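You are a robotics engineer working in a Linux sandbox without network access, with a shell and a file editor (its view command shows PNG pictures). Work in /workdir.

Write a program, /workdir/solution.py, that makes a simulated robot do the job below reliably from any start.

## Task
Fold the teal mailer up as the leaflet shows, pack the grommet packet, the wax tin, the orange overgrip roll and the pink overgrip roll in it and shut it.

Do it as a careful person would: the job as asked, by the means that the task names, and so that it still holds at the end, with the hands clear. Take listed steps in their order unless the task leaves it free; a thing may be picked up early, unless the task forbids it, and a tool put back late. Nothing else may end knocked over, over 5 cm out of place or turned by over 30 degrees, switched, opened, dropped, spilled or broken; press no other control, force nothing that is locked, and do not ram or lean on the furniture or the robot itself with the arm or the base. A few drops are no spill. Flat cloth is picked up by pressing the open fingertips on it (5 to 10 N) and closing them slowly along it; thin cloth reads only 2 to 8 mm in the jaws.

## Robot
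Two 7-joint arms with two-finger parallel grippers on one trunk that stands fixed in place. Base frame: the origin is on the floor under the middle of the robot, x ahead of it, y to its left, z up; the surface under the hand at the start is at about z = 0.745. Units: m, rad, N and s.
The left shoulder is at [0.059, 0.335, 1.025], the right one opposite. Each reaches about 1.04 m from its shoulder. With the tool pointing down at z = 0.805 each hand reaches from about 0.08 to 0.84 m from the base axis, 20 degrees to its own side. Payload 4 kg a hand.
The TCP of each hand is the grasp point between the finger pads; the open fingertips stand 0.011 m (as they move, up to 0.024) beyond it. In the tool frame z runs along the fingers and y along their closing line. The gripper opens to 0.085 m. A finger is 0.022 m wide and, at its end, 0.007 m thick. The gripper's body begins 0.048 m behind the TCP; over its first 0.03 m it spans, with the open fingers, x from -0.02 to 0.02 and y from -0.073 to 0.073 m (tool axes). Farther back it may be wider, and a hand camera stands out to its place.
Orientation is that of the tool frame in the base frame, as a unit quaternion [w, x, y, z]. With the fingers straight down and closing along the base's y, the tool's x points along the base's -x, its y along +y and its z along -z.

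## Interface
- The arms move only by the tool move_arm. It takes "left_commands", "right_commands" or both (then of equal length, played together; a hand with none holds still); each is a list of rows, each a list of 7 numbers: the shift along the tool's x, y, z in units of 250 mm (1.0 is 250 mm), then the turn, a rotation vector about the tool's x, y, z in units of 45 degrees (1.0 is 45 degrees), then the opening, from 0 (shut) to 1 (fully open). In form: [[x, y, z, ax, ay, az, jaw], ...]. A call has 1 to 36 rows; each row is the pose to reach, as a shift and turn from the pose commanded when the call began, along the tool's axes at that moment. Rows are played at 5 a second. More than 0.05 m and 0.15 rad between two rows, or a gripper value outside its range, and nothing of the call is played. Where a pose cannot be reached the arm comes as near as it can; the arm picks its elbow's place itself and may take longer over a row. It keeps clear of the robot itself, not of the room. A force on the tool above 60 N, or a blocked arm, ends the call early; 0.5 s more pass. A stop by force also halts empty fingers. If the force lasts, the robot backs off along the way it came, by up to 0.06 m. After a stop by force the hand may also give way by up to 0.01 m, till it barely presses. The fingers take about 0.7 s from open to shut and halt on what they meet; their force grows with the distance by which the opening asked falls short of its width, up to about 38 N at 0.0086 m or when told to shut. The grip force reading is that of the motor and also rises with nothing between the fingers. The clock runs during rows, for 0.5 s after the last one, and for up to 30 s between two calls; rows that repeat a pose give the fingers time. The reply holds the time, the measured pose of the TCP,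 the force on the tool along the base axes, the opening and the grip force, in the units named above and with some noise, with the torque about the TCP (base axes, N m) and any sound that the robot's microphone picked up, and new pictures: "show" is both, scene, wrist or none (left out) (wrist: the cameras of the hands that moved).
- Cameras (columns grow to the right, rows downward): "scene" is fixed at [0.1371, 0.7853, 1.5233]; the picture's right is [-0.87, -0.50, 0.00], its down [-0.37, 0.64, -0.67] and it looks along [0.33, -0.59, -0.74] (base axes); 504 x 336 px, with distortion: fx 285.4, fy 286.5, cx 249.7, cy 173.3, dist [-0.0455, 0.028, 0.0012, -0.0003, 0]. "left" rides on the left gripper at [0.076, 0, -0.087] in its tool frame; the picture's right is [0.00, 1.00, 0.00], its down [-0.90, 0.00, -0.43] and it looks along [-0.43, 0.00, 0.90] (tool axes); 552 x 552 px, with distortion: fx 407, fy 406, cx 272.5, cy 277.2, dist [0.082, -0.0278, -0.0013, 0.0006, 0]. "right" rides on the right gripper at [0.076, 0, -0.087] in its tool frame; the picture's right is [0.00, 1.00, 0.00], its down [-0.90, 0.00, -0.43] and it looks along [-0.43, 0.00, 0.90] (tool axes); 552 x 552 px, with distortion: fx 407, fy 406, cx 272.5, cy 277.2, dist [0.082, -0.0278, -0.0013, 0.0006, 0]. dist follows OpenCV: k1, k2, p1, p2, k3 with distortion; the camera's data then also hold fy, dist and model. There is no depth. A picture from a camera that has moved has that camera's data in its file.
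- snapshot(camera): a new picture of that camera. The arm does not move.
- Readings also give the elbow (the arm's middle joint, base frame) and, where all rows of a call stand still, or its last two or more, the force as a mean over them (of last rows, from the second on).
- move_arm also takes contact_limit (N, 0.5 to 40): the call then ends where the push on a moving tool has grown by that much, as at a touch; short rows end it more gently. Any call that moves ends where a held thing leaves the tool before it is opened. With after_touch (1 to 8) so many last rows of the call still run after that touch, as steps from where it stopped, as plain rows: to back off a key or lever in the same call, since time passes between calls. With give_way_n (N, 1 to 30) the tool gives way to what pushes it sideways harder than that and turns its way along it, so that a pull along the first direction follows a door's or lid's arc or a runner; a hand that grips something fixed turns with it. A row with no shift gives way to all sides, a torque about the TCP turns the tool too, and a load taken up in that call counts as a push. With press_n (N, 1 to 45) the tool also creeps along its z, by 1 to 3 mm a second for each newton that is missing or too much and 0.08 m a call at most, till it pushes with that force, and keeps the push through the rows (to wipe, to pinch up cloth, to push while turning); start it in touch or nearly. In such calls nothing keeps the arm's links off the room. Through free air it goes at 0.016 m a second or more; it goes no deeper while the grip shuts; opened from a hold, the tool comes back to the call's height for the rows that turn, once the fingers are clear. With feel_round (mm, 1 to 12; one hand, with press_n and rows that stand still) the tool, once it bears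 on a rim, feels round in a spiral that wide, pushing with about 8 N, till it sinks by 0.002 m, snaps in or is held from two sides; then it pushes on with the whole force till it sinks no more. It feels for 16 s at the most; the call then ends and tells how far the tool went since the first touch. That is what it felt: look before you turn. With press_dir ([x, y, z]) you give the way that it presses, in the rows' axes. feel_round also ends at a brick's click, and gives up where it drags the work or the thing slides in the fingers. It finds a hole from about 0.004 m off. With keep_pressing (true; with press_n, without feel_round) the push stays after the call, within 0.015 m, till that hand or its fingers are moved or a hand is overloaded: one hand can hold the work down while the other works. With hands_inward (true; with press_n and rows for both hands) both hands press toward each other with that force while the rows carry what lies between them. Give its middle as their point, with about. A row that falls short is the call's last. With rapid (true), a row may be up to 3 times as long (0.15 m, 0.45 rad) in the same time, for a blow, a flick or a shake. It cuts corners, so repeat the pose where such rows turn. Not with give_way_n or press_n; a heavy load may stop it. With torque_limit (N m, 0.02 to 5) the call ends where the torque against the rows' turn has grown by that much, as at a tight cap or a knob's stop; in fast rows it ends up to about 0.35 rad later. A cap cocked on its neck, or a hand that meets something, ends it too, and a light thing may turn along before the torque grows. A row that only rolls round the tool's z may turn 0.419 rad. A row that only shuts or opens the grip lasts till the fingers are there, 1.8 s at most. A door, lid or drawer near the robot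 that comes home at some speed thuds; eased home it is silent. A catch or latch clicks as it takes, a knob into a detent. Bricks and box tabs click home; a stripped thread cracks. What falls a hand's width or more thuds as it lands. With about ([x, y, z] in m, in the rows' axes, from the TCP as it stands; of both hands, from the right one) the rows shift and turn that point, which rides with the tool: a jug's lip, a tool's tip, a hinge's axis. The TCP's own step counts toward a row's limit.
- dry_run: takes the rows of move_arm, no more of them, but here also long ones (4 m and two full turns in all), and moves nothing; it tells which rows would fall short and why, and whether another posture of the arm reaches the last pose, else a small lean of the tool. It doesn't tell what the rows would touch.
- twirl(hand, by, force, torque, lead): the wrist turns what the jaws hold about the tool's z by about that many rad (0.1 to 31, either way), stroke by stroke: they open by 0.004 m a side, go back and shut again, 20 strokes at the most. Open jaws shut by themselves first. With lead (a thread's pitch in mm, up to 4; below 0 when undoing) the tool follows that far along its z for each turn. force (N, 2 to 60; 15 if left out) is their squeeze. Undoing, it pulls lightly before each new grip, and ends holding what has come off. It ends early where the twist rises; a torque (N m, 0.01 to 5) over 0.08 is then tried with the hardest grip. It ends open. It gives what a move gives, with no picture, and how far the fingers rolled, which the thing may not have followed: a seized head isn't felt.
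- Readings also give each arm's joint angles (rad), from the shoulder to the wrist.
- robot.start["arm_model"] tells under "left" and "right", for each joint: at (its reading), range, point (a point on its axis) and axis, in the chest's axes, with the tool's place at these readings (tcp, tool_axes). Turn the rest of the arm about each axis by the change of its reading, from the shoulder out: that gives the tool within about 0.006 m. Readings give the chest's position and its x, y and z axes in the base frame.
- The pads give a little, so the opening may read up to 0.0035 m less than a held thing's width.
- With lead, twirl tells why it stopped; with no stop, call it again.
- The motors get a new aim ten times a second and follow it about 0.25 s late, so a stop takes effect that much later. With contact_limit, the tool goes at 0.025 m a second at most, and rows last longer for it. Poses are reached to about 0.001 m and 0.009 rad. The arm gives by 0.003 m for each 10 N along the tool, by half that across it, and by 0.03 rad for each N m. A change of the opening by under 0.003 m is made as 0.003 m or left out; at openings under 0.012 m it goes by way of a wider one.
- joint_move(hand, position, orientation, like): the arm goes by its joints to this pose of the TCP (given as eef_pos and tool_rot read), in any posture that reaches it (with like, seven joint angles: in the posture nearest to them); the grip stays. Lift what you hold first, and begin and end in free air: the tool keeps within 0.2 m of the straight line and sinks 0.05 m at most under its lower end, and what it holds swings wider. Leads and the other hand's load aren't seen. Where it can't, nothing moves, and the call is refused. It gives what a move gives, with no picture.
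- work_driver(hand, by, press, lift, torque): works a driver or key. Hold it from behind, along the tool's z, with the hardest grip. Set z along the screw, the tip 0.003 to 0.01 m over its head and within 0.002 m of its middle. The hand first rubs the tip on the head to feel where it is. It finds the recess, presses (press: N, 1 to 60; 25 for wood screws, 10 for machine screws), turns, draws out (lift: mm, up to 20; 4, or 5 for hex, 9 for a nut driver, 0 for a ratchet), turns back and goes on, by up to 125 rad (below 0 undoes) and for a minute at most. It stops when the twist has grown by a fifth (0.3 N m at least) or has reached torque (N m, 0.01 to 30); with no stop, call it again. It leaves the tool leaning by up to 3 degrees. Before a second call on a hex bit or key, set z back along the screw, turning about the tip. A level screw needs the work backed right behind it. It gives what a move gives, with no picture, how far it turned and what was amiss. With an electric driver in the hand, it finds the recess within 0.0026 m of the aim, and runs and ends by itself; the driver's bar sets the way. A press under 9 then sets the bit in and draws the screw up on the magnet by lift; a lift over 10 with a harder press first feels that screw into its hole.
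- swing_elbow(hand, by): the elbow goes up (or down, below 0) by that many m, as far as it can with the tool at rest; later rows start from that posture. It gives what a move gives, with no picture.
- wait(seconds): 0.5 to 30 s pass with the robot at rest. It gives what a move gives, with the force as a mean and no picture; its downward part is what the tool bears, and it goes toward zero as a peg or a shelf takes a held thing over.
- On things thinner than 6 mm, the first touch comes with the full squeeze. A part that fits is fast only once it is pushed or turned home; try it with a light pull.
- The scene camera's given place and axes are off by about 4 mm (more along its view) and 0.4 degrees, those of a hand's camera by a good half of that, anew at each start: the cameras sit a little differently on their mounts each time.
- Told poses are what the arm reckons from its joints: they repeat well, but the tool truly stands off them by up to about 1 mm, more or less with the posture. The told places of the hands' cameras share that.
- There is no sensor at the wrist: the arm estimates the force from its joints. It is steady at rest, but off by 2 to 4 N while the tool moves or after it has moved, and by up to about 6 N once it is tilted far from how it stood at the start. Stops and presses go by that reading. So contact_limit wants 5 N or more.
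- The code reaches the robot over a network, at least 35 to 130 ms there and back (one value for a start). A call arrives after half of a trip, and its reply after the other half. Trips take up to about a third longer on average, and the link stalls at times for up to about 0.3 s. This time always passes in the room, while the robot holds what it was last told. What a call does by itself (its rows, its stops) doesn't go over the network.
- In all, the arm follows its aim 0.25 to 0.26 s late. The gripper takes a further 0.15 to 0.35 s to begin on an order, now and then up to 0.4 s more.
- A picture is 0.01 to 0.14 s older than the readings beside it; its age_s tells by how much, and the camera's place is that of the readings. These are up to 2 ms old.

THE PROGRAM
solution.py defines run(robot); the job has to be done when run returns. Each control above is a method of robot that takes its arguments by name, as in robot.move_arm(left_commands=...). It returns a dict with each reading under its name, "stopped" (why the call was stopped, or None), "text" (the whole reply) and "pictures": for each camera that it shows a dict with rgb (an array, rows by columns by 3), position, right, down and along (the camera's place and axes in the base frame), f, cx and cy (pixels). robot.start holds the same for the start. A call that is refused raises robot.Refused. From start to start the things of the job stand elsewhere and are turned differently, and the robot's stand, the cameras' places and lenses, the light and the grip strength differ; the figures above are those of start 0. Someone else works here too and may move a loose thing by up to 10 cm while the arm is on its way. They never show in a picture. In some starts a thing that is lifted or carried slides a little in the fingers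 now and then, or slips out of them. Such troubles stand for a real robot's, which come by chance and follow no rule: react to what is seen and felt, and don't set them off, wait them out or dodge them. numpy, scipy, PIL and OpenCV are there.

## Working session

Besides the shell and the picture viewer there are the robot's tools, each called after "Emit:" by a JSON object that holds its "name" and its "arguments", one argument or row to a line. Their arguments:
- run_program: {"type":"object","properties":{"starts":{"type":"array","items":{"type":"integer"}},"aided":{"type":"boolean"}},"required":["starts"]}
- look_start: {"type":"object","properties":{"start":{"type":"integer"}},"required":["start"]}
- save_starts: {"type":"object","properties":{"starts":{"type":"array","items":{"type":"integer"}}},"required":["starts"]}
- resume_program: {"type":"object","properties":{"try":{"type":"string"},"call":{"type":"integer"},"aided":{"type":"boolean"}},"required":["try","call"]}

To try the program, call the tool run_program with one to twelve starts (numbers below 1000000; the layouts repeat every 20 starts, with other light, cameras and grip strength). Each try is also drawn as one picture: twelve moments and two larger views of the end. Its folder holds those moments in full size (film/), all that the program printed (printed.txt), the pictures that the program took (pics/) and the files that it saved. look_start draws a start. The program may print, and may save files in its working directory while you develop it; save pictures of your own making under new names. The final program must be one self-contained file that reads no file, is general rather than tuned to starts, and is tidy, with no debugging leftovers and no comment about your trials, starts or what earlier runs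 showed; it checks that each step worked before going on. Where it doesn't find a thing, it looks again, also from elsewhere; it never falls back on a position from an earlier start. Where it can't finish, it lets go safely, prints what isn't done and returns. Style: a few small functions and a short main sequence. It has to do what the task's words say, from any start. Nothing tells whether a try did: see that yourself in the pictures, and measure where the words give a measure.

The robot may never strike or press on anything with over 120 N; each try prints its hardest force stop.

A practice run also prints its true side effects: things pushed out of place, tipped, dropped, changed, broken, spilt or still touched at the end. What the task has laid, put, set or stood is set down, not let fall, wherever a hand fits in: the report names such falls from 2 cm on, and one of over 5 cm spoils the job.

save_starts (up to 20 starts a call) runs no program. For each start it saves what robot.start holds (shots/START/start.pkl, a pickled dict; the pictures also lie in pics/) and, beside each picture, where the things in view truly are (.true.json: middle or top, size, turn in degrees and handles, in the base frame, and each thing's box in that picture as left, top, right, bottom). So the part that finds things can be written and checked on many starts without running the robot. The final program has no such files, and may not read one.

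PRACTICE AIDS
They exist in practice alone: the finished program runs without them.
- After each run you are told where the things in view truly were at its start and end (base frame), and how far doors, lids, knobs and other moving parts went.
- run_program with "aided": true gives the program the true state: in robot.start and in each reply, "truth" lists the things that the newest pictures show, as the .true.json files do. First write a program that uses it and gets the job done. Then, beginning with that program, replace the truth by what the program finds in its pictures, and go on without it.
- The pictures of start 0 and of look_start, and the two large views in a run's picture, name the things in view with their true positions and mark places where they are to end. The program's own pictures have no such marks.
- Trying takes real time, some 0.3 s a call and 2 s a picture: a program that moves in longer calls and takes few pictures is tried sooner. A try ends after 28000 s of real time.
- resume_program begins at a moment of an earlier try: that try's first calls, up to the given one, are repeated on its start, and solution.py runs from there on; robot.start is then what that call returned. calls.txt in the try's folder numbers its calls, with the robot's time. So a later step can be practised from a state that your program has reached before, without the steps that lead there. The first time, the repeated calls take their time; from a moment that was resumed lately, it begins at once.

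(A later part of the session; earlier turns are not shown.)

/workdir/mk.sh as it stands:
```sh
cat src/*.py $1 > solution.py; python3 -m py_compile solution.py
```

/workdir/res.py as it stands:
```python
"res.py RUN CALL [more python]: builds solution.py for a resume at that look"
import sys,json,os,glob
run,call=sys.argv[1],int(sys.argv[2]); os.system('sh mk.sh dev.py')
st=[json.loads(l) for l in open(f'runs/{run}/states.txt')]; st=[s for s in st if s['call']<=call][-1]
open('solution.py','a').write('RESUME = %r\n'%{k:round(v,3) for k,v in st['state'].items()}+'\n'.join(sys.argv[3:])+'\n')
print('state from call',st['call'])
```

```bash
cd /workdir && cat src/6_pack.py src/7_close.py
```

```text
# ---------------------------------------------------------------- packing

SLOTS = dict(zip(THINGS, [(-32, -19), (32, 27), (32, -27), (-32, 38)]))
LOOKOUTS = [(400, -180), (400, 20), (560, -200), (300, -300), (560, 0), (280, 0), (480, -400)]
OVER_MAILER = viewing([0, -15, 20], 350, tilt(15, 0)).opened(60)
WATCHING = viewing([0, 20, 50], 430, tilt(-40, -12, X - 0.6 * Y))
RIGHT_SHOULDER = np.array([59, -335, 1025 - TABLE])


def sight(rig, thing, pose, near=None):
    """Where the right hand's camera sees the thing from that pose, or None."""
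    picture, = pictures_from(rig, {RIGHT: pose})
    spot = locate(thing, picture, rig.state, near and rig.to_room(near).tip)
    return spot and rig.to_mailer(spot)


def find(rig, thing):
    """Looks for the thing from above, at one part of the table after another."""
    targets = [rig.to_mailer(Pose([x, y, 20], about(Z, -90) * DOWN)) for x, y in LOOKOUTS]
    poses = [viewing(target.tip, 400, target.turn).opened(60) for target in targets]
    for pose in poses[:2] + [OVER_MAILER] + poses[2:]:
        if spot := sight(rig, thing, pose):
            return spot
    raise Setback(f"the {thing.name} is not to be seen")


def inside(spot):
    return np.all(np.abs(spot.tip[:2]) < [93, 65])


def in_tray(x, y, gap=0):
    """A grip on the mailer's floor, leaning so that the hand clears both the front wall and the lid."""
    return Pose([x, y, 13], tilt(0, -np.interp(y, [-43, -27, 38], [0, 3, 17])), gap)


def grips(rig, thing, spot):
    """The grips with which the right hand can take the thing where it stands, the handiest first."""
    gap, yaw = thing.width + 22, np.degrees(spot.turn.as_rotvec()[2])
    if inside(spot):
        fits = abs(spot.tip[0]) < 42 and (thing is not PACKET or abs(sin(yaw)) < 0.4)
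        return [in_tray(*spot.tip[:2], gap - 10)] if fits else []
    turns = [(yaw + 165) % 180 - 165] if thing is PACKET else [-10, -55, -100, -145]
    poses = [Pose(spot.tip + 10 * Z, about(Z, turn) * in_tray(*SLOTS[thing.name]).turn, gap) for turn in turns]
    return [pose for pose in poses if 265 < np.linalg.norm(rig.to_room(pose.backed(334)).tip - RIGHT_SHOULDER) < 725]


def holds_thing(rig, thing):
    return thing.width - 10 < rig.measured(RIGHT).gap < thing.width + 4


def pick_up(rig, thing, spot):
    """Takes the thing, after a close look has shown that it is still there. Each new attempt comes from another side."""
    attempt, rig.attempts[thing.name] = rig.attempts[thing.name], rig.attempts[thing.name] + 1
    for _ in range(4):
        if not (choice := grips(rig, thing, spot)):
            raise Setback(f"the {thing.name} is out of reach")
        grip = choice[attempt % len(choice)]
        last, spot = spot, sight(rig, thing, grip.backed(90), spot)
        if not spot:
            raise Setback(f"the {thing.name} is no longer where it was")
        if np.linalg.norm(spot.tip - last.tip) < 12:
            break
    choice = grips(rig, thing, spot) or [grip]
    grip = min(choice, key=lambda pose: (pose.turn.inv() * grip.turn).magnitude())
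    rig.go(RIGHT, grip.backed(60), grip.backed(28))
    rig.go(RIGHT, grip, step=5, contact_limit=10)
    if rig.measured(RIGHT).tip[2] > grip.tip[2] + 4:
        raise Setback(f"something is in the way at the {thing.name}")
    rig.go(RIGHT, *[grip.opened(thing.width - 12)] * 2)
    if not holds_thing(rig, thing):
        raise Setback(f"the fingers missed the {thing.name}")


def follow_mailer(rig):
    """Takes note of the mailer's place if it has been moved."""
    pictures = [rig.picture("left")]
    found = fit(search(rig.state, pictures), pictures, PLACE)
    if agreement(found, pictures) > max(0.6, agreement(rig.state, pictures) + 0.25):
        rig.state = found


def set_down(rig, thing, pose):
    """Lowers the thing till it stands, and lets go."""
    rig.go(RIGHT, pose.moved(z=-3), step=4, contact_limit=7)
    opened = rig.aimed(RIGHT).opened(thing.width + 7)
    rig.go(RIGHT, opened, opened)
    rig.go(RIGHT, opened.moved(z=30), Pose([*opened.tip[:2], 110], opened.turn, opened.gap), step=15)


def put_in(rig, thing):
    """Carries the thing to its slot, no higher than it must, and sets it down there."""
    held, slot = rig.aimed(RIGHT), in_tray(*SLOTS[thing.name], thing.width - 12)
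    beside = Pose([175, slot.tip[1], 52], slot.turn, slot.gap)
    try:
        if inside(held):
            rig.go(RIGHT, held.moved(z=33), step=10)
        else:
            before = [Pose([side, -135, 52], held.turn, held.gap) for side in (held.tip[0], 175)] if held.tip[0] < 140 else []
            rig.go(RIGHT, Pose([*held.tip[:2], 52], held.turn, held.gap), *before, beside, step=18)
            follow_mailer(rig)
            rig.go(RIGHT, beside, beside.moved(-30, 0, 38), slot.moved(z=77), step=18)
        rig.go(RIGHT, slot.moved(z=33), step=15)
    except Setback:
        if holds_thing(rig, thing):
            here = rig.aimed(RIGHT)
            set_down(rig, thing, Pose([*here.tip[:2], 10], here.turn, slot.gap))
        raise
    set_down(rig, thing, slot)


def pack(rig, name):
    """Puts one thing in its slot in the mailer and sees that it is there."""
    thing = THINGS[name]
    travel(rig, {LEFT: [WATCHING]})
    spot = find(rig, thing)
    for _ in range(3):
        if inside(spot) and not grips(rig, thing, spot):
            break
        pick_up(rig, thing, spot)
        put_in(rig, thing)
        spot = sight(rig, thing, OVER_MAILER, in_tray(*SLOTS[name]))
        if not spot or not inside(spot):
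            raise Setback(f"the {name} is not in the mailer")
        if np.linalg.norm(spot.tip[:2] - SLOTS[name]) < 10:
            break
    rig.packed.add(name)


# ---------------------------------------------------------------- shutting

def wing_grip(side, lid, angle, along=87, gap=0):
    """A wing taken from above, the fingers along the lid."""
    wing = wing_panel(lid_panel(lid), side, angle)
    return Pose(wing.at(35, along), aim(-wing.across, -wing.along), gap)


def tuck_grip(lid, angle, x=62, gap=0):
    """The tuck flap taken from its right end."""
    tuck = tuck_panel(lid_panel(lid), angle)
    return Pose(tuck.at(38, x), aim(-X, -tuck.along), gap)


def leave_wing(rig, side, lid):
    clear = wing_grip(side, lid, 89, 120, 15)
    rig.go(side, wing_grip(side, lid, 89), *[wing_grip(side, lid, 89, gap=15)] * 3)
    rig.go(side, clear, Pose(clear.moved(side * 80, 0, 20).tip, wing_grip(side, lid - 15, 89).turn, 15), step=15)


def hold_left_wall(rig):
    held = touching(np.array([-108, 40, 64.5]), Z, tilt(-15, 8, X))
    travel(rig, {LEFT: [Pose([-185, 10, 160], tilt(-15, -5, X + Y)), held.moved(-15, 0, 52), held.moved(z=17)]})
    hold(rig, LEFT, held, 30, 0)


def fold_lid(rig):
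    """Folds both wings in, brings them inside the side walls with the lid, and creases the lid and the tuck flap."""
    rig.expected = {"lid": 40, "tuck": 44, "left wing": 87, "right wing": 87}
    lid, tuck = rig.state["lid"], rig.state["tuck"]
    wings = {side: rig.state[name + " wing"] for side, name in SIDE.items()}
    waiting = {side: wing_grip(side, lid, wings[side], 140, 34) for side in SIDE}
    travel(rig, {side: [Pose([side * 170, -20, 225], DOWN, 34), waiting[side].moved(side * 25, -45, 12), waiting[side]]
                 for side in SIDE})
    check_place(rig)
    pinch(rig, {side: [wing_grip(side, lid, wings[side], gap=34)] for side in SIDE})
    rig.together({side: [wing_grip(side, *key) for key in between((lid, wings[side]), (lid, 95), steps=19)[1:]
                         + between((lid, 95), (27, 95), (42, 91), steps=7)[1:]] for side in SIDE})
    leave_wing(rig, RIGHT, 42)
    travel(rig, {RIGHT: [Pose([200, -60, 190], lean(RIGHT, 0, 50), 42), tuck_grip(42, tuck, 130, 42)]})
    pinch(rig, {RIGHT: [tuck_grip(42, tuck, gap=42)]})
    leave_wing(rig, LEFT, 42)
    hold_left_wall(rig)
    rig.go(RIGHT, *(tuck_grip(*key) for key in between((41, tuck), (72, 4), (42, 8), (44, 90), (40, 46), steps=11)[1:]))
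    rig.go(RIGHT, *[tuck_grip(40, 46, gap=21)] * 3, tuck_grip(40, 46, 125, 21), step=15)
    travel(rig, {RIGHT: [Pose([190, -70, 220], lean(RIGHT, 0, 50))]})
    release(rig, LEFT)


def astride(lid, tuck, slope=None, gap=None, clear=0, on_lid=False):
    """Open fingers astride the lid's front edge, one on the tuck flap and one on the lid."""
    front, back = tuck_panel(lid_panel(lid), tuck).at(35, 0, -1.5 - clear), lid_panel(lid).at(80, 0, -1.5)
    if slope is None:
        slope, gap = np.degrees(np.arctan2(*(back - front)[:0:-1])), np.linalg.norm(back - front)
    line, up = swing(Y, Z, slope)
    middle = back - line * gap / 2 if on_lid else front + line * gap / 2
    return Pose(middle + 3 * up, about(X, slope) * tilt(17, 0, -X), gap)


def shut_lid(rig):
    """Leads the tuck flap in behind the front wall and presses the lid down."""
    rig.expected = {"lid": 90, "tuck": 90, "left wing": 89, "right wing": 89}
    lid, tuck = min(rig.state["lid"], 44) - 1, rig.state["tuck"]
    first = astride(lid, tuck, -3, 75, clear=12)
    travel(rig, {RIGHT: [Pose([150, -70, 230], tilt(35, -5, 0.6 * Y - X), 42), first.moved(30, -10, 35)]})
    check_place(rig)
    hold_left_wall(rig)
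    path = [astride(*key) for key in between((lid, tuck, -3, 75), (lid + 5, 72, 0, 70), (lid + 11, 96, 3, 60))]
    path += [astride(*key) for key in between((lid + 11, 96), (56, 111), (65, 111), (72, 109))[1:]]
    path += [astride(angle, 100, slope, gap, on_lid=True)
             for angle, slope, gap in between((72, 22, 55), (74, 18, 66), (82, 8, 70), (87, 3, 70))[1:]]
    rig.go(RIGHT, first, *path, step=6)
    pressing = touching(lid_panel(90).at(108, 10, -1.5), Z, tilt(17, -5, -X))
    rig.go(RIGHT, path[-1].moved(z=45), *[pressing.moved(z=45)] * 3, pressing.moved(z=22))
    rig.go(RIGHT, pressing.moved(z=-8), step=3)
    rig.go(RIGHT, pressing.moved(z=15), pressing.moved(60, -20, 120), step=15)
    release(rig, LEFT)
```

```bash
cd /workdir && for s in 0 1 2; do W=300 N=400 ./lg 058_start$s 'raise_side|crease_top|roll_side|squeeze|seat|ridge|^==look' | awk '/raise_side/&&!f{f=1; print prev} f{print; n++} {prev=$0} n>19{exit}'; echo; done
```

```text
==look #217 t=376 cpu=0.4 TRUE x=455 y=313 yaw=-80 B=55 F=62 lbe=82 lfe=79 lW=6 lO=44 lI=21 rbe=78 rfe=78 rO=42 rT=4 rI=16 | ERR x+0.3 y-0.8 yaw-0.1 lT+3.2
#218 raise_side:832 L[-224 0 65] d[0 -0.1 0.2] g20 F[0 -2 2] q[-1.52, 1.85, -1.808, 1.304, 0.81, 1.726, 3.056] R[109 4 101] d[-0.1 -0.1 0.4] g77 F[0 -1 -2]
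#222 raise_side:834 L[-184 1 43] d[0.2 0.6 0.1] g20 F[0 0 0] q[-1.522, 1.897, -1.77, 1.417, 0.843, 1.623, 3.012] R[109 4 80] d[-0.5 -0.1 -0.1] g77 F[0 0 0]
#223 raise_side:835 L[-141 0 67] d[-0.3 -0.1 0.2] g31 F[1 0 0] R[100 1 57] d[-1.1 0.7 3.4] g22 F[-1 0 4]
#224 raise_side:837 R[98 3 44] d[-2.8 2.5 14.6] g15 F[2 -2 18]
#225 raise_side:841 L[-110 0 65] d[-0.1 -0.1 0.8] g45 F[0 -1 2] Rhold F[1 -1 18]
#226 crease_top:853 L[-95 0 49] d[-0.1 0 2.4] g45 F[-1 0 5] Rhold F[1 -1 18]
#227 crease_top:854 R[101 0 53] d[-0.1 -0.1 1.1] g14 F[1 0 2]
#228 crease_top:855 L[-94 0 34] d[1.3 0.3 10.6] g50 F[3 -3 24] Rhold F[0 1 2]
#229 crease_top:858 R[98 3 47] d[-3.3 2.5 17.1] g16 F[1 -1 20]
#230 crease_top:859 L[-95 0 40] d[0.1 -0.2 0.7] g47 F[0 0 2] Rhold F[1 -1 19]
#231 roll_side:906 L[-91 0 34] d[-1.3 -0.1 0.3] g30 F[-4 -1 -1] Rhold F[2 -1 19]
#232 squeeze_side:869 L[-89 0 15] d[-1.1 0.2 2] g34 F[-4 -1 4] Rhold F[0 0 17]
#233 squeeze_side:873 L[-99 0 14] d[0.4 0.1 0.6] g9 F[1 0 1] Rhold F[-1 0 16]
#234 seat_tabs:882 R[97 3 44] d[-3.4 2.9 14.8] g16 F[-1 -1 16]
#235 seat_tabs:884 L[-101 0 15] d[1.5 -0.1 2.3] g12 F[-3 -2 5] Rhold F[1 -1 16]
#236 seat_tabs:885 L[-103 0 13] d[0.2 0.1 0.1] g18 F[0 0 0] Rhold F[0 -1 16]
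#237 seat_tabs:888 L[-100 0 13] d[-0.2 -0.4 0.2] g9 F[1 -1 -1] Rhold F[0 -1 15]
#238 seat_tabs:884 L[-100 0 16] d[1.8 0.1 2.9] g12 F[-2 0 5] Rhold F[1 -1 16]
#239 seat_tabs:885 L[-103 0 13] d[0.1 -0.1 0] g18 F[0 -1 0] Rhold F[0 -1 16]
#240 seat_tabs:888 L[-100 0 13] d[-0.4 -0 0.1] g9 F[0 1 1] Rhold F[0 0 16]

==look #262 t=452 cpu=0.4 TRUE x=459 y=313 yaw=-79 B=54 F=62 lbe=81 lfe=79 lW=5 lO=43 lT=4 lI=18 rbe=79 rfe=78 rO=42 rT=3 rI=17 | ERR x-0.1 y+0.2 yaw+0.4
#263 raise_side:832 L[-223 0 65] d[0.7 0.1 0.2] g21 F[-1 0 -1] q[-1.55, 1.836, -1.77, 1.332, 0.784, 1.682, 3.061] R[110 5 101] d[0.7 0.2 0.2] g78 F[-1 0 0]
#267 raise_side:834 L[-183 0 43] d[0.4 0.4 -0.5] g21 F[-4 -1 0] q[-1.55, 1.881, -1.733, 1.442, 0.819, 1.578, 3.019] R[108 5 82] d[-1 0.1 1.3] g79 F[-2 0 0]
#268 raise_side:835 L[-140 0 67] d[0.6 0.2 0.1] g31 F[-3 1 -2] R[100 1 56] d[-0.9 -0.1 1.6] g22 F[0 -1 4]
#269 raise_side:837 R[99 4 41] d[-1.9 3.9 11.1] g15 F[0 0 13]
#270 raise_side:841 L[-110 0 65] d[-0.1 0.3 -0.1] g46 F[-3 -1 -1] Rhold F[0 -1 8]
#271 crease_top:853 L[-96 1 53] d[-0.8 0.5 6.7] g48 F[-5 -2 13] Rhold F[0 -1 8]
#272 crease_top:854 R[101 0 51] d[0.3 -0.2 -0.3] g14 F[0 1 1]
#273 crease_top:855 L[-96 1 47] d[-0.9 0.8 23.6] g52 F[-5 -3 44] Rhold F[-1 1 1]
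#274 crease_top:858 R[98 3 44] d[-2.5 2.7 14.1] g14 F[-2 1 17]
#275 crease_top:859 L[-96 1 48] d[-0.7 1.1 9.7] g49 F[-6 -1 18] Rhold F[-2 1 16]
#276 roll_side:906 L[-78 2 53] d[11.2 2.3 20] g52 F[14 -2 34] Rhold F[-1 1 15]
#277 squeeze_side:869 L[-89 2 24] d[-1 2.3 10.8] g55 F[-4 2 16] Rhold F[-2 1 10]
#278 squeeze_side:873 L[-98 1 24] d[2 1.4 11.5] g50 F[0 -1 4] Rhold F[0 0 1] stopped in row 13 (left hand): the held thing left the tool; the commanded pose is now the measured one
#279 squeeze_side:873 L[-98 1 23] d[1.4 1.3 10.2] g50 F[1 -1 20] Rhold F[0 0 0]
#280 squeeze_side:873 L[-100 1 24] d[-0.3 1 10.6] g48 F[-1 2 3] Rhold F[0 0 0] stopped in row 13 (left hand): the held thing left the tool; the commanded pose is now the measured one
==look #291 t=509 cpu=3.3 TRUE x=460 y=324 yaw=-77 B=54 F=62 lbe=81 lfe=80 lW=-4 lO=51 lT=9 lI=60 rbe=74 rfe=63 rO=42 rT=3 rI=17 | ERR x+0.2 y+0.2 yaw-0.7 B+5.4 F+7.4 lW+10.2 lO-3.6 lT+34.9 lI-32.6 rbe+6.4 rfe+17.3
==look #304 t=530 cpu=3.1 TRUE x=447 y=307 yaw=-80 B=61 F=62 L=-1 lbe=81 lfe=80 lW=5 lO=51 lT=9 lI=60 rbe=74 rfe=63 rO=42 rT=3 rI=17 | ERR x-0.1 y+0.4 yaw+0.3 F+7.1 lO-3.9 lT+35.0 lI-32.4 rbe+6.2 rfe+17.3
#305 raise_side:832 L[-223 0 65] d[0.2 -0.1 0.2] g21 F[-2 -1 -1] q[-1.534, 1.894, -1.871, 1.349, 0.855, 1.754, 3.004] R[109 5 98] d[0.5 -0.3 -0.4] g67 F[0 -1 0]
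#309 raise_side:834 L[-183 0 44] d[0 0.4 0.5] g21 F[-3 0 -1] q[-1.536, 1.943, -1.833, 1.459, 0.89, 1.656, 2.96] R[109 6 78] d[0.1 0.1 -0.4] g67 F[1 -1 1]
#310 raise_side:835 L[-141 0 68] d[-0.3 0.2 0.8] g31 F[-3 0 -3] R[101 1 53] d[0.1 -0.1 0.1] g20 F[0 0 1]

==look #216 t=373 cpu=0.4 TRUE x=455 y=312 yaw=-80 B=55 F=63 lbe=82 lfe=79 lW=6 lO=43 lI=20 rbe=81 rfe=78 rO=42 rT=3 rI=16 | ERR x+0.5 y-0.3 yaw+0.1 lT+2.9 rT-3.0
#217 raise_side:832 L[-223 0 64] d[1 0.3 -0.2] g21 F[1 1 3] q[-1.524, 1.852, -1.803, 1.307, 0.808, 1.721, 3.06] R[109 4 100] d[0.4 -0.2 -0.3] g78 F[0 -2 -2]
#221 raise_side:834 L[-184 0 42] d[0.1 0.4 0.5] g21 F[2 1 3] q[-1.525, 1.897, -1.766, 1.419, 0.841, 1.621, 3.016] R[108 4 81] d[-0.7 -0.3 1] g78 F[1 -1 0]
#222 raise_side:835 L[-140 0 67] d[0.2 0.3 0.1] g31 F[0 1 1] R[101 1 55] d[-0.3 0.3 1] g22 F[1 -2 3]
#223 raise_side:837 R[100 5 45] d[-0.6 4.9 15.1] g14 F[4 -3 20]
#224 raise_side:841 L[-110 0 65] d[0.2 0.2 0.4] g46 F[-1 2 4] Rhold F[3 -3 20]
#225 crease_top:853 L[-96 1 52] d[-1 1 6.3] g48 F[-3 1 17] Rhold F[0 -1 10]
#226 crease_top:854 R[101 -1 51] d[-0.3 -0.5 -0.3] g14 F[-1 -1 -1]
#227 crease_top:855 L[-95 1 46] d[0 1.1 22.8] g54 F[2 -2 46] Rhold F[-1 -1 -1]
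#228 crease_top:858 R[101 0 29] d[0.5 -0.3 -0.3] g14 F[-1 -2 1]
#229 crease_top:859 L[-95 1 48] d[0.2 0.9 9.6] g50 F[3 1 23] Rhold F[-1 -2 1]
#230 roll_side:906 L[-87 1 40] d[2.1 1.1 7] g44 F[0 -1 12] Rhold F[-1 -2 0]
#231 squeeze_side:869 L[-79 2 34] d[9.3 2.4 21.2] g51 F[1 1 11] Rhold F[0 -2 0] stopped in row 6 (left hand): the held thing left the tool; the commanded pose is now the measured one
==look #247 t=428 cpu=3.7 TRUE x=478 y=243 yaw=-74 B=55 F=69 L=-1 lbe=82 lfe=79 lW=-3 lO=43 lT=4 lI=51 rbe=81 rfe=75 rO=42 rT=3 rI=16 | ERR x+1.5 y-0.8 yaw-0.0 B+5.2 lW+8.4 lO+7.8 lT+24.8 lI-22.3 rfe+4.8 rT-3.9
==look #260 t=446 cpu=0.4 TRUE x=445 y=307 yaw=-80 B=60 F=69 L=-1 lbe=82 lfe=79 lW=5 lO=54 lT=4 lI=51 rbe=81 rfe=75 rO=42 rT=3 rI=16 | ERR x+1.6 y-0.4 yaw-0.4 lO-2.7 lT+24.7 lI-22.3 rfe+4.8 rT-3.9
#261 raise_side:832 L[-224 0 65] d[-0.6 -0.1 -0.4] g19 F[2 1 2] q[-1.506, 1.92, -1.929, 1.328, 0.894, 1.798, 2.985] R[109 6 98] d[-0.2 0.3 -0] g67 F[-2 -1 0]
#265 raise_side:834 L[-184 0 43] d[-0.2 -0.1 0] g19 F[1 1 3] R[109 6 78] d[-0.1 0.1 0.1] g67 F[-1 -1 1]
#266 raise_side:835 L[-141 0 67] d[-0.2 -0.1 0.2] g30 F[0 1 4] R[101 1 54] d[-0.4 -0.2 1.2] g21 F[0 -1 4]
#267 raise_side:837 R[99 5 46] d[-1.7 4.8 16.4] g14 F[3 -2 18]
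#268 raise_side:841 L[-110 0 65] d[-0.1 -0.1 0.8] g46 F[1 1 4] Rhold F[3 -2 18]
#269 crease_top:853 L[-96 0 51] d[-0.5 -0.3 5.3] g48 F[1 1 14] Rhold F[3 -2 18]
```

```bash
cd /workdir && for s in 3 4 5 6 8; do echo start $s; W=230 N=400 ./lg 058_start$s 'raise_side|crease_top|roll_side|squeeze|seat|ridge|^==look' | sed 's/ q\[[^]]*\]//' | awk '/raise_side/&&!f{f=1; print prev} f{print; n++} {prev=$0} n>13{exit}'; echo; done
```

```text
start 3
==look #215 t=375 cpu=0.4 TRUE x=453 y=314 yaw=-80 B=55 F=63 lbe=82 lfe=79 lW=5 lO=44 lI=21 rbe=81 rfe=77 rO=43 rT=2 rI=15 | ERR x+1.4 y-0.4 yaw-0.1 lT+2.9 rfe+2.8
#216 raise_side:832 L[-223 0 65] d[0.2 -0.3 -0.2] g21 F[-1 0 -2] R[109 5 100] d[-0.1 0.7 -0.7] g76 F[1 -1 0]
#220 raise_side:834 L[-183 0 43] d[0.1 0.1 0.2] g21 F[0 -1 -1] R[109 5 80] d[-0.1 0.7 -0.2] g76 F[-1 -1 -1]
#221 raise_side:835 L[-141 0 67] d[-0.2 0.2 -0.2] g30 F[0 0 -2] R[100 0 55] d[-0.9 -0.6 1] g22 F[-1 -2 2]
#222 raise_side:837 R[100 6 46] d[-1.1 5.9 16.1] g16 F[3 -1 19]
#223 raise_side:841 L[-111 0 65] d[-0.8 -0.1 0.1] g47 F[-2 0 -1] Rhold F[2 -3 9]
#224 crease_top:853 L[-96 0 52] d[-0.9 0.1 5.9] g47 F[-2 -1 10] Rhold F[0 -3 6]
#225 crease_top:854 R[101 0 52] d[-0.3 0.2 0.7] g14 F[0 0 0]
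#226 crease_top:855 L[-95 0 47] d[-0.3 0.4 23.2] g53 F[0 -1 43] Rhold F[0 0 0]
#227 crease_top:858 R[100 0 30] d[-0.5 -0.3 0.8] g14 F[0 -3 0]
#228 crease_top:859 L[-95 0 48] d[0 0.2 9.7] g49 F[-1 -1 18] Rhold F[0 -3 0]
#229 roll_side:906 L[-87 1 41] d[2.4 1 7.8] g40 F[1 1 14] Rhold F[0 0 1]
#230 squeeze_side:869 L[-78 3 36] d[10.1 3.1 23.2] g43 F[-2 -1 11] Rhold F[-1 -1 0] stopped in row 6 (left hand): the held thing left the tool; the commanded pose is now the measured one
==look #241 t=424 cpu=3.5 TRUE x=468 y=269 yaw=-76 B=55 F=63 L=-1 lbe=82 lfe=79 lW=-4 lO=43 lT=3 lI=51 rbe=81 rfe=75 rO=43 rT=2 rI=15 | ERR x+1.6 y-0.3 yaw-0.7 B+5.0 F+6.6 lW+8.9 lO+7.7 lT+5.4 lI-27.0 rfe+5.1 rT-2.6
==look #254 t=445 cpu=3.3 TRUE x=445 y=307 yaw=-80 B=61 F=68 L=-1 lbe=82 lfe=79 lW=4 lO=53 lT=3 lI=51 rbe=81 rfe=75 rO=39 rT=2 rI=15 | ERR x+0.8 y-1.1 yaw-0.2 lT+6.0 lI-26.6 rfe+5.1 rT-3.2

start 4
==look #216 t=383 cpu=0.4 TRUE x=456 y=310 yaw=-79 B=55 F=62 lbe=81 lfe=79 lW=5 lO=42 lI=19 rbe=81 rfe=79 rO=43 rI=20 | ERR x-1.1 y+1.6 yaw-0.5
#217 raise_side:832 L[-225 0 64] d[-0.2 -0.3 0.4] g21 F[1 1 -1] R[109 4 101] d[0.2 0.3 0.6] g78 F[-1 1 1]
#221 raise_side:834 L[-185 0 41] d[-0.4 -0.1 0.1] g21 F[1 -2 -3] R[109 4 80] d[0.2 0 -0.1] g78 F[-2 2 3]
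#222 raise_side:835 L[-140 0 67] d[-0 0.1 0.4] g30 F[0 -1 -1] R[101 1 57] d[-0.3 0.5 3.3] g22 F[1 1 6]
#223 raise_side:837 R[98 2 44] d[-3 2 14.3] g15 F[1 2 17]
#224 raise_side:841 L[-111 0 65] d[-1 0.2 0.7] g47 F[1 -2 -2] Rhold F[1 1 18]
#225 crease_top:853 L[-95 0 51] d[-0.3 -0.3 5] g48 F[2 -1 6] Rhold F[0 3 18]
#226 crease_top:854 R[102 0 52] d[0.7 -0.1 0.7] g13 F[-2 0 3]
#227 crease_top:855 L[-94 0 35] d[1.2 -0 11.5] g49 F[4 -1 23] Rhold F[-2 1 3]
#228 crease_top:858 R[98 2 45] d[-2.6 1.6 15.1] g15 F[0 2 19]
#229 crease_top:859 L[-95 0 39] d[0.2 -0.2 -0] g46 F[2 1 -4] Rhold F[0 1 19]
#230 roll_side:906 L[-90 0 34] d[-0.1 0 0.5] g29 F[1 -2 3] Rhold F[0 1 18]
#231 squeeze_side:869 L[-88 0 13] d[0 -0.1 -0.3] g32 F[2 -2 4] Rhold F[0 1 18]
#232 squeeze_side:873 L[-100 0 12] d[-0.5 -0.3 -1.2] g9 F[0 -1 0] Rhold F[-1 2 19]
#233 seat_tabs:882 R[98 2 44] d[-3.3 2.2 14] g15 F[-1 2 19]

start 5
==look #192 t=338 cpu=0.4 TRUE x=451 y=312 yaw=-80 B=55 F=63 lbe=79 lfe=79 lW=6 lO=43 lT=4 lI=18 rbe=78 rfe=78 rO=42 rT=3 rI=16 | ERR x+1.7 y-0.2 yaw+0.1
#193 raise_side:832 L[-224 1 65] d[-0.4 0.6 0] g21 F[1 3 4] R[109 5 100] d[-0.2 -0.4 -0.2] g78 F[0 -2 -1]
#197 raise_side:834 L[-184 0 43] d[-0.5 0.2 0.1] g21 F[0 3 2] R[109 5 80] d[0.2 0.5 0] g78 F[-1 -2 0]
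#198 raise_side:835 L[-141 0 67] d[-0.6 -0 0] g31 F[-1 3 2] R[100 1 57] d[-0.5 -0.2 2.9] g21 F[0 -1 5]
#199 raise_side:837 R[99 4 45] d[-2.2 4.1 15.6] g15 F[2 -1 17]
#200 raise_side:841 L[-111 0 65] d[-1.2 0 0.5] g46 F[-3 2 3] Rhold F[1 0 17]
#201 crease_top:853 L[-95 0 49] d[0.3 0.2 3.4] g47 F[-1 4 8] Rhold F[1 0 18]
#202 crease_top:854 R[101 1 52] d[0.6 0.6 0.6] g14 F[1 -1 -2] stopped in row 4 (right hand): the held thing left the tool; the commanded pose is now the measured one
==look #213 t=371 cpu=3.2 TRUE x=455 y=300 yaw=-79 B=55 F=63 lbe=79 lfe=79 lW=-2 lO=43 lT=24 lI=20 rbe=78 rfe=78 rO=42 rT=3 rI=16 | ERR x+1.6 y-0.5 yaw+0.3 B+5.8 F+7.3 lW+8.0 lO+6.3 lT-9.8 lI+10.1 rfe+2.6
#214 raise_side:832 L[-224 0 66] d[-0.3 0 0.5] g21 F[1 2 2] R[109 5 98] d[-0.2 -0 -0.3] g65 F[0 -1 1]
#218 raise_side:834 L[-183 0 44] d[-0 0.2 0.6] g21 F[-1 5 2] R[109 6 78] d[0.1 0.1 -0.1] g65 F[1 -1 0]
#219 raise_side:835 L[-140 0 67] d[0.3 0.1 0.3] g30 F[-1 4 1] R[100 1 54] d[-0.4 -0.3 1.2] g21 F[1 1 2]
#220 raise_side:837 R[99 3 42] d[-1.9 3.1 12.6] g16 F[1 0 15]
#221 raise_side:841 L[-110 0 65] d[-0.1 0.4 0.9] g45 F[-1 4 4] Rhold F[1 -3 11]
#222 crease_top:853 L[-96 0 54] d[-1.3 0.1 7.5] g47 F[-2 3 20] Rhold F[0 -3 10]

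start 6
==look #191 t=357 cpu=0.4 TRUE x=449 y=313 yaw=-81 B=55 F=62 lbe=83 lfe=78 lW=6 lO=43 lT=4 lI=17 rbe=82 rfe=78 rO=42 rT=5 rI=16 | ERR x+1.9 y+0.5 yaw+0.3 rT-3.4
#192 raise_side:832 L[-224 0 64] d[-0.3 0.2 -0.1] g21 F[-1 -1 -1] R[110 5 101] d[0.7 0.3 0.1] g78 F[1 0 -1]
#196 raise_side:834 L[-184 0 42] d[0.1 -0.2 -0.1] g21 F[-1 0 0] R[109 5 80] d[-0.2 0.8 -0.1] g78 F[1 2 -2]
#197 raise_side:835 L[-141 0 67] d[-0.1 -0.2 -0.2] g30 F[-3 0 -1] R[101 1 55] d[-0.4 0.7 0.5] g21 F[0 1 0]
#198 raise_side:837 R[101 6 46] d[-0.4 5.5 16.1] g14 F[6 2 18]
#199 raise_side:841 L[-111 0 65] d[-0.7 0.1 0.6] g46 F[-3 0 1] Rhold F[2 1 9]
#200 crease_top:853 L[-95 1 53] d[-0.4 0.5 7.2] g48 F[-2 -1 14] Rhold F[2 2 8]
#201 crease_top:854 R[101 0 52] d[0 -0.5 0.5] g13 F[1 0 -2]
#202 crease_top:855 L[-95 1 47] d[0.2 0.7 23.6] g52 F[-1 -3 44] Rhold F[1 0 -2]
#203 crease_top:858 R[102 0 30] d[0.9 0.2 0.1] g13 F[1 1 -2]
#204 crease_top:859 L[-95 0 49] d[0.7 0.5 9.8] g49 F[-1 0 20] Rhold F[1 1 -2]
#205 roll_side:906 L[-86 1 42] d[3.4 1 8.5] g38 F[3 -3 16] Rhold F[1 3 -2]
#206 squeeze_side:869 L[-79 3 34] d[9.2 3 21.2] g46 F[11 -4 41] Rhold F[1 2 -2]
#207 squeeze_side:873 L[-93 4 35] d[6.6 3.6 21.7] g45 F[-2 -1 6] Rhold F[4 0 -1] stopped in row 13 (left hand): the held thing left the tool; the commanded pose is now the measured one
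#208 squeeze_side:873 L[-94 5 38] d[5.6 4.7 25.4] g39 F[-3 -1 9] Rhold F[1 2 -1] stopped in row 5 (left hand): the held thing left the tool; the commanded pose is now the measured one

start 8
==look #192 t=344 cpu=0.4 TRUE x=452 y=313 yaw=-80 B=55 F=62 lbe=79 lfe=79 lW=7 lO=44 lI=17 rbe=81 rfe=77 rO=42 rT=4 rI=16 | ERR x+1.5 y-0.6 yaw-0.0 rfe+2.9 rT-3.0
#193 raise_side:832 L[-224 0 65] d[0.2 0 0.2] g21 F[-3 -2 2] R[109 5 101] d[-0.1 0.1 0.1] g79 F[0 0 0]
#197 raise_side:834 L[-184 0 42] d[0.2 0.2 -0.1] g21 F[-3 -2 1] R[109 4 80] d[-0.2 -0.5 -0.2] g79 F[2 1 2]
#198 raise_side:835 L[-141 0 67] d[-0.6 0.2 0] g31 F[-3 -1 0] R[100 2 57] d[-0.9 0.8 3.1] g22 F[3 1 6]
#199 raise_side:837 R[99 4 45] d[-2.3 3.7 15.1] g17 F[2 0 20]
#200 raise_side:841 L[-111 0 65] d[-1.2 0.1 0.9] g47 F[-5 -2 2] Rhold F[2 0 18]
#201 crease_top:853 L[-96 0 50] d[-1.3 0.4 3.9] g48 F[-4 -2 10] Rhold F[1 0 19]
#202 crease_top:854 R[101 0 52] d[0.2 -0 0.8] g14 F[2 1 3]
#203 crease_top:855 L[-95 0 34] d[0.1 0.3 10.3] g51 F[-1 -3 23] Rhold F[1 2 3]
#204 crease_top:858 R[97 2 46] d[-3.5 2.1 16.4] g17 F[4 0 22]
#205 crease_top:859 L[-95 0 40] d[0.2 -0.1 0.9] g47 F[0 -1 1] Rhold F[4 1 22]
#206 roll_side:906 L[-91 0 34] d[-1 0.4 1] g30 F[-4 1 1] Rhold F[2 1 19]
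#207 squeeze_side:869 L[-89 1 15] d[-0.9 0.8 2] g34 F[-4 0 5] Rhold F[2 2 19]
#208 squeeze_side:873 L[-101 1 14] d[-1 0.6 1.2] g9 F[-3 -1 3] Rhold F[2 2 18]
#209 seat_tabs:882 R[97 3 44] d[-3.9 2.8 14.3] g17 F[2 2 18]
```

```bash
cd /workdir && ls runs/058_start6 runs/058_start6/film; python3 res.py 058_start6 191 "SHOW={'raise_side','crease_top'}; HOW='both'; STOP=lambda rig: CALLS[0]>12" "_ct=crease_top
def crease_top(rig, side, firm):
    _ct(rig, side, firm); raise SystemExit"; tail -5 solution.py
```

```text
runs/058_start6:
calls.txt
film
film.png
log.txt
pics
printed.txt
solution.py
states.txt

runs/058_start6/film:
00_0s.png
01_34s.png
02_63s.png
03_90s.png
04_125s.png
05_177s.png
06_251s.png
07_326s.png
08_443s.png
09_504s.png
10_572s.png
11_641s.png
state from call 191
RESUME = {'back': 55.833, 'front': 63.296, 'lid': -0.698, 'tuck': -0.544, 'left back ear': 80.774, 'left front ear': 80.047, 'left wing': 6.28, 'left outer': 42.346, 'left top': 3.2, 'left inner': 19.186, 'right back ear': 81.077, 'right front ear': 79.982, 'right wing': 0.972, 'right outer': 43.37, 'right top': 1.473, 'right inner': 18.431, 'left camera 0': -1.265, 'left camera 1': 0.899, 'left camera 2': 1.077, 'left camera 3': 0.159, 'left camera 4': 0.059, 'left camera 5': -0.057, 'right camera 0': 0.062, 'right camera 1': -0.113, 'right camera 2': 3.332, 'right camera 3': -0.064, 'right camera 4': 0.013, 'right camera 5': 0.045, 'x': 450.907, 'y': 313.524, 'yaw': -80.672}
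SHOW={'raise_side','crease_top'}; HOW='both'; STOP=lambda rig: CALLS[0]>12
_ct=crease_top
def crease_top(rig, side, firm):
    _ct(rig, side, firm); raise SystemExit
```

Emit:
{"name": "resume_program", "arguments": {
  "try": "058_start6",
  "call": 191,
  "aided": true
}}

```text
start 6: the program ran to its end; ended at 386 s after 21 calls; force stops 0; side effects: ml box left inner is still touched; picture: runs/059_start6/film.png
truly, at the start (base frame, m): teal mailer middle [0.414, 0.23, 0.746], turned -68.0 degrees; grommet packet middle [0.429, -0.111, 0.765], turned -58.0 degrees; teal mailer inside top [0.418, 0.231, 0.748], turned -68.0 degrees; wax tin middle [0.469, -0.185, 0.764], turned -62.0 degrees; orange overgrip roll middle [0.341, -0.158, 0.767], turned -62.0 degrees; pink overgrip roll middle [0.381, -0.232, 0.767], turned -42.0 degrees; teal mailer back wall middle [0.505, 0.266, 0.746], turned to -0.0 degrees (shut 90.0, open 0.0); teal mailer right back ear middle [0.552, 0.145, 0.746], turned to 0.0 degrees (shut 90.0, open 0.0); teal mailer right outer wall middle [0.464, 0.104, 0.746], turned to 0.0 degrees (shut 90.0, open 0.0); teal mailer lid middle [0.594, 0.302, 0.746], turned to 0.0 degrees (shut 90.0, open 0.0); teal mailer right lid wing middle [0.639, 0.195, 0.746], turned to 0.0 degrees (shut 90.0, open 0.0); teal mailer right wall top middle [0.477, 0.072, 0.746], turned to 0.0 degrees (shut 90.0, open 0.0); teal mailer right inner wall middle [0.489, 0.04, 0.746], turned to 0.0 degrees (shut 90.0, open 0.0); teal mailer front wall middle [0.323, 0.194, 0.746], turned to 0.0 degrees (shut 90.0, open 0.0); teal mailer left back ear middle [0.456, 0.386, 0.746], turned to 0.0 degrees (shut 90.0, open 0.0); teal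 mailer right front ear middle [0.372, 0.073, 0.746], turned to -0.0 degrees (shut 90.0, open 0.0)
truly, at the end (base frame, m): teal mailer middle [0.453, 0.311, 0.746], turned -79.0 degrees; grommet packet middle [0.429, -0.111, 0.765], turned -58.0 degrees; teal mailer inside top [0.457, 0.312, 0.748], turned -79.0 degrees; wax tin middle [0.469, -0.185, 0.764], turned -62.0 degrees; orange overgrip roll middle [0.341, -0.158, 0.767], turned -62.0 degrees; pink overgrip roll middle [0.381, -0.232, 0.767], turned -42.0 degrees; teal mailer left wall top middle [0.434, 0.41, 0.813], turned to 9.8 degrees (shut 90.0, open 0.0); teal mailer left outer wall middle [0.433, 0.411, 0.778], turned to 91.5 degrees (shut 90.0, open 0.0); teal mailer right outer wall middle [0.477, 0.186, 0.767], turned to 41.2 degrees (shut 90.0, open 0.0); teal mailer left inner wall middle [0.44, 0.379, 0.814], turned to 83.5 degrees (shut 90.0, open 0.0); teal mailer right front ear middle [0.424, 0.197, 0.785], turned to 77.7 degrees (shut 90.0, open 0.0); teal mailer right wall top middle [0.482, 0.16, 0.791], turned to 4.9 degrees (shut 90.0, open 0.0); teal mailer left back ear middle [0.483, 0.417, 0.786], turned to 93.6 degrees (shut 90.0, open 0.0); teal mailer right back ear middle [0.522, 0.218, 0.785], turned to 81.5 degrees (shut 90.0, open 0.0); teal mailer left front ear middle [0.385, 0.398, 0.786], turned to 93.5 degrees (shut 90.0, open 0.0); teal mailer right inner wall middle [0.485, 0.144, 0.82], turned to 16.2 degrees (shut 90.0, open 0.0)
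truly, parts that move: teal mailer back wall turns from 90 (shut) to 0 (open) degrees: -0 at the start, -0 to 94 on the way, 54.9 at the end; teal mailer right back ear turns from 90 (shut) to 0 (open) degrees: 0 at the start, -1.3 to 154.8 on the way, 81.5 at the end; teal mailer right outer wall turns from 90 (shut) to 0 (open) degrees: 0 at the start, 0 to 89.9 on the way, 41.2 at the end; teal mailer lid turns from 90 (shut) to 0 (open) degrees: 0 at the start, 0 to 3.5 on the way, 0.4 at the end; teal mailer right lid wing turns from 90 (shut) to 0 (open) degrees: 0 at the start, 0 to 0.2 on the way, 0.2 at the end; teal mailer right wall top turns from 90 (shut) to 0 (open) degrees: 0 at the start, 0 to 17.3 on the way, 4.9 at the end; teal mailer right inner wall turns from 90 (shut) to 0 (open) degrees: 0 at the start, 0 to 34.7 on the way, 16.2 at the end; teal mailer front wall turns from 90 (shut) to 0 (open) degrees: 0 at the start, 0 to 83.7 on the way, 62.3 at the end
```

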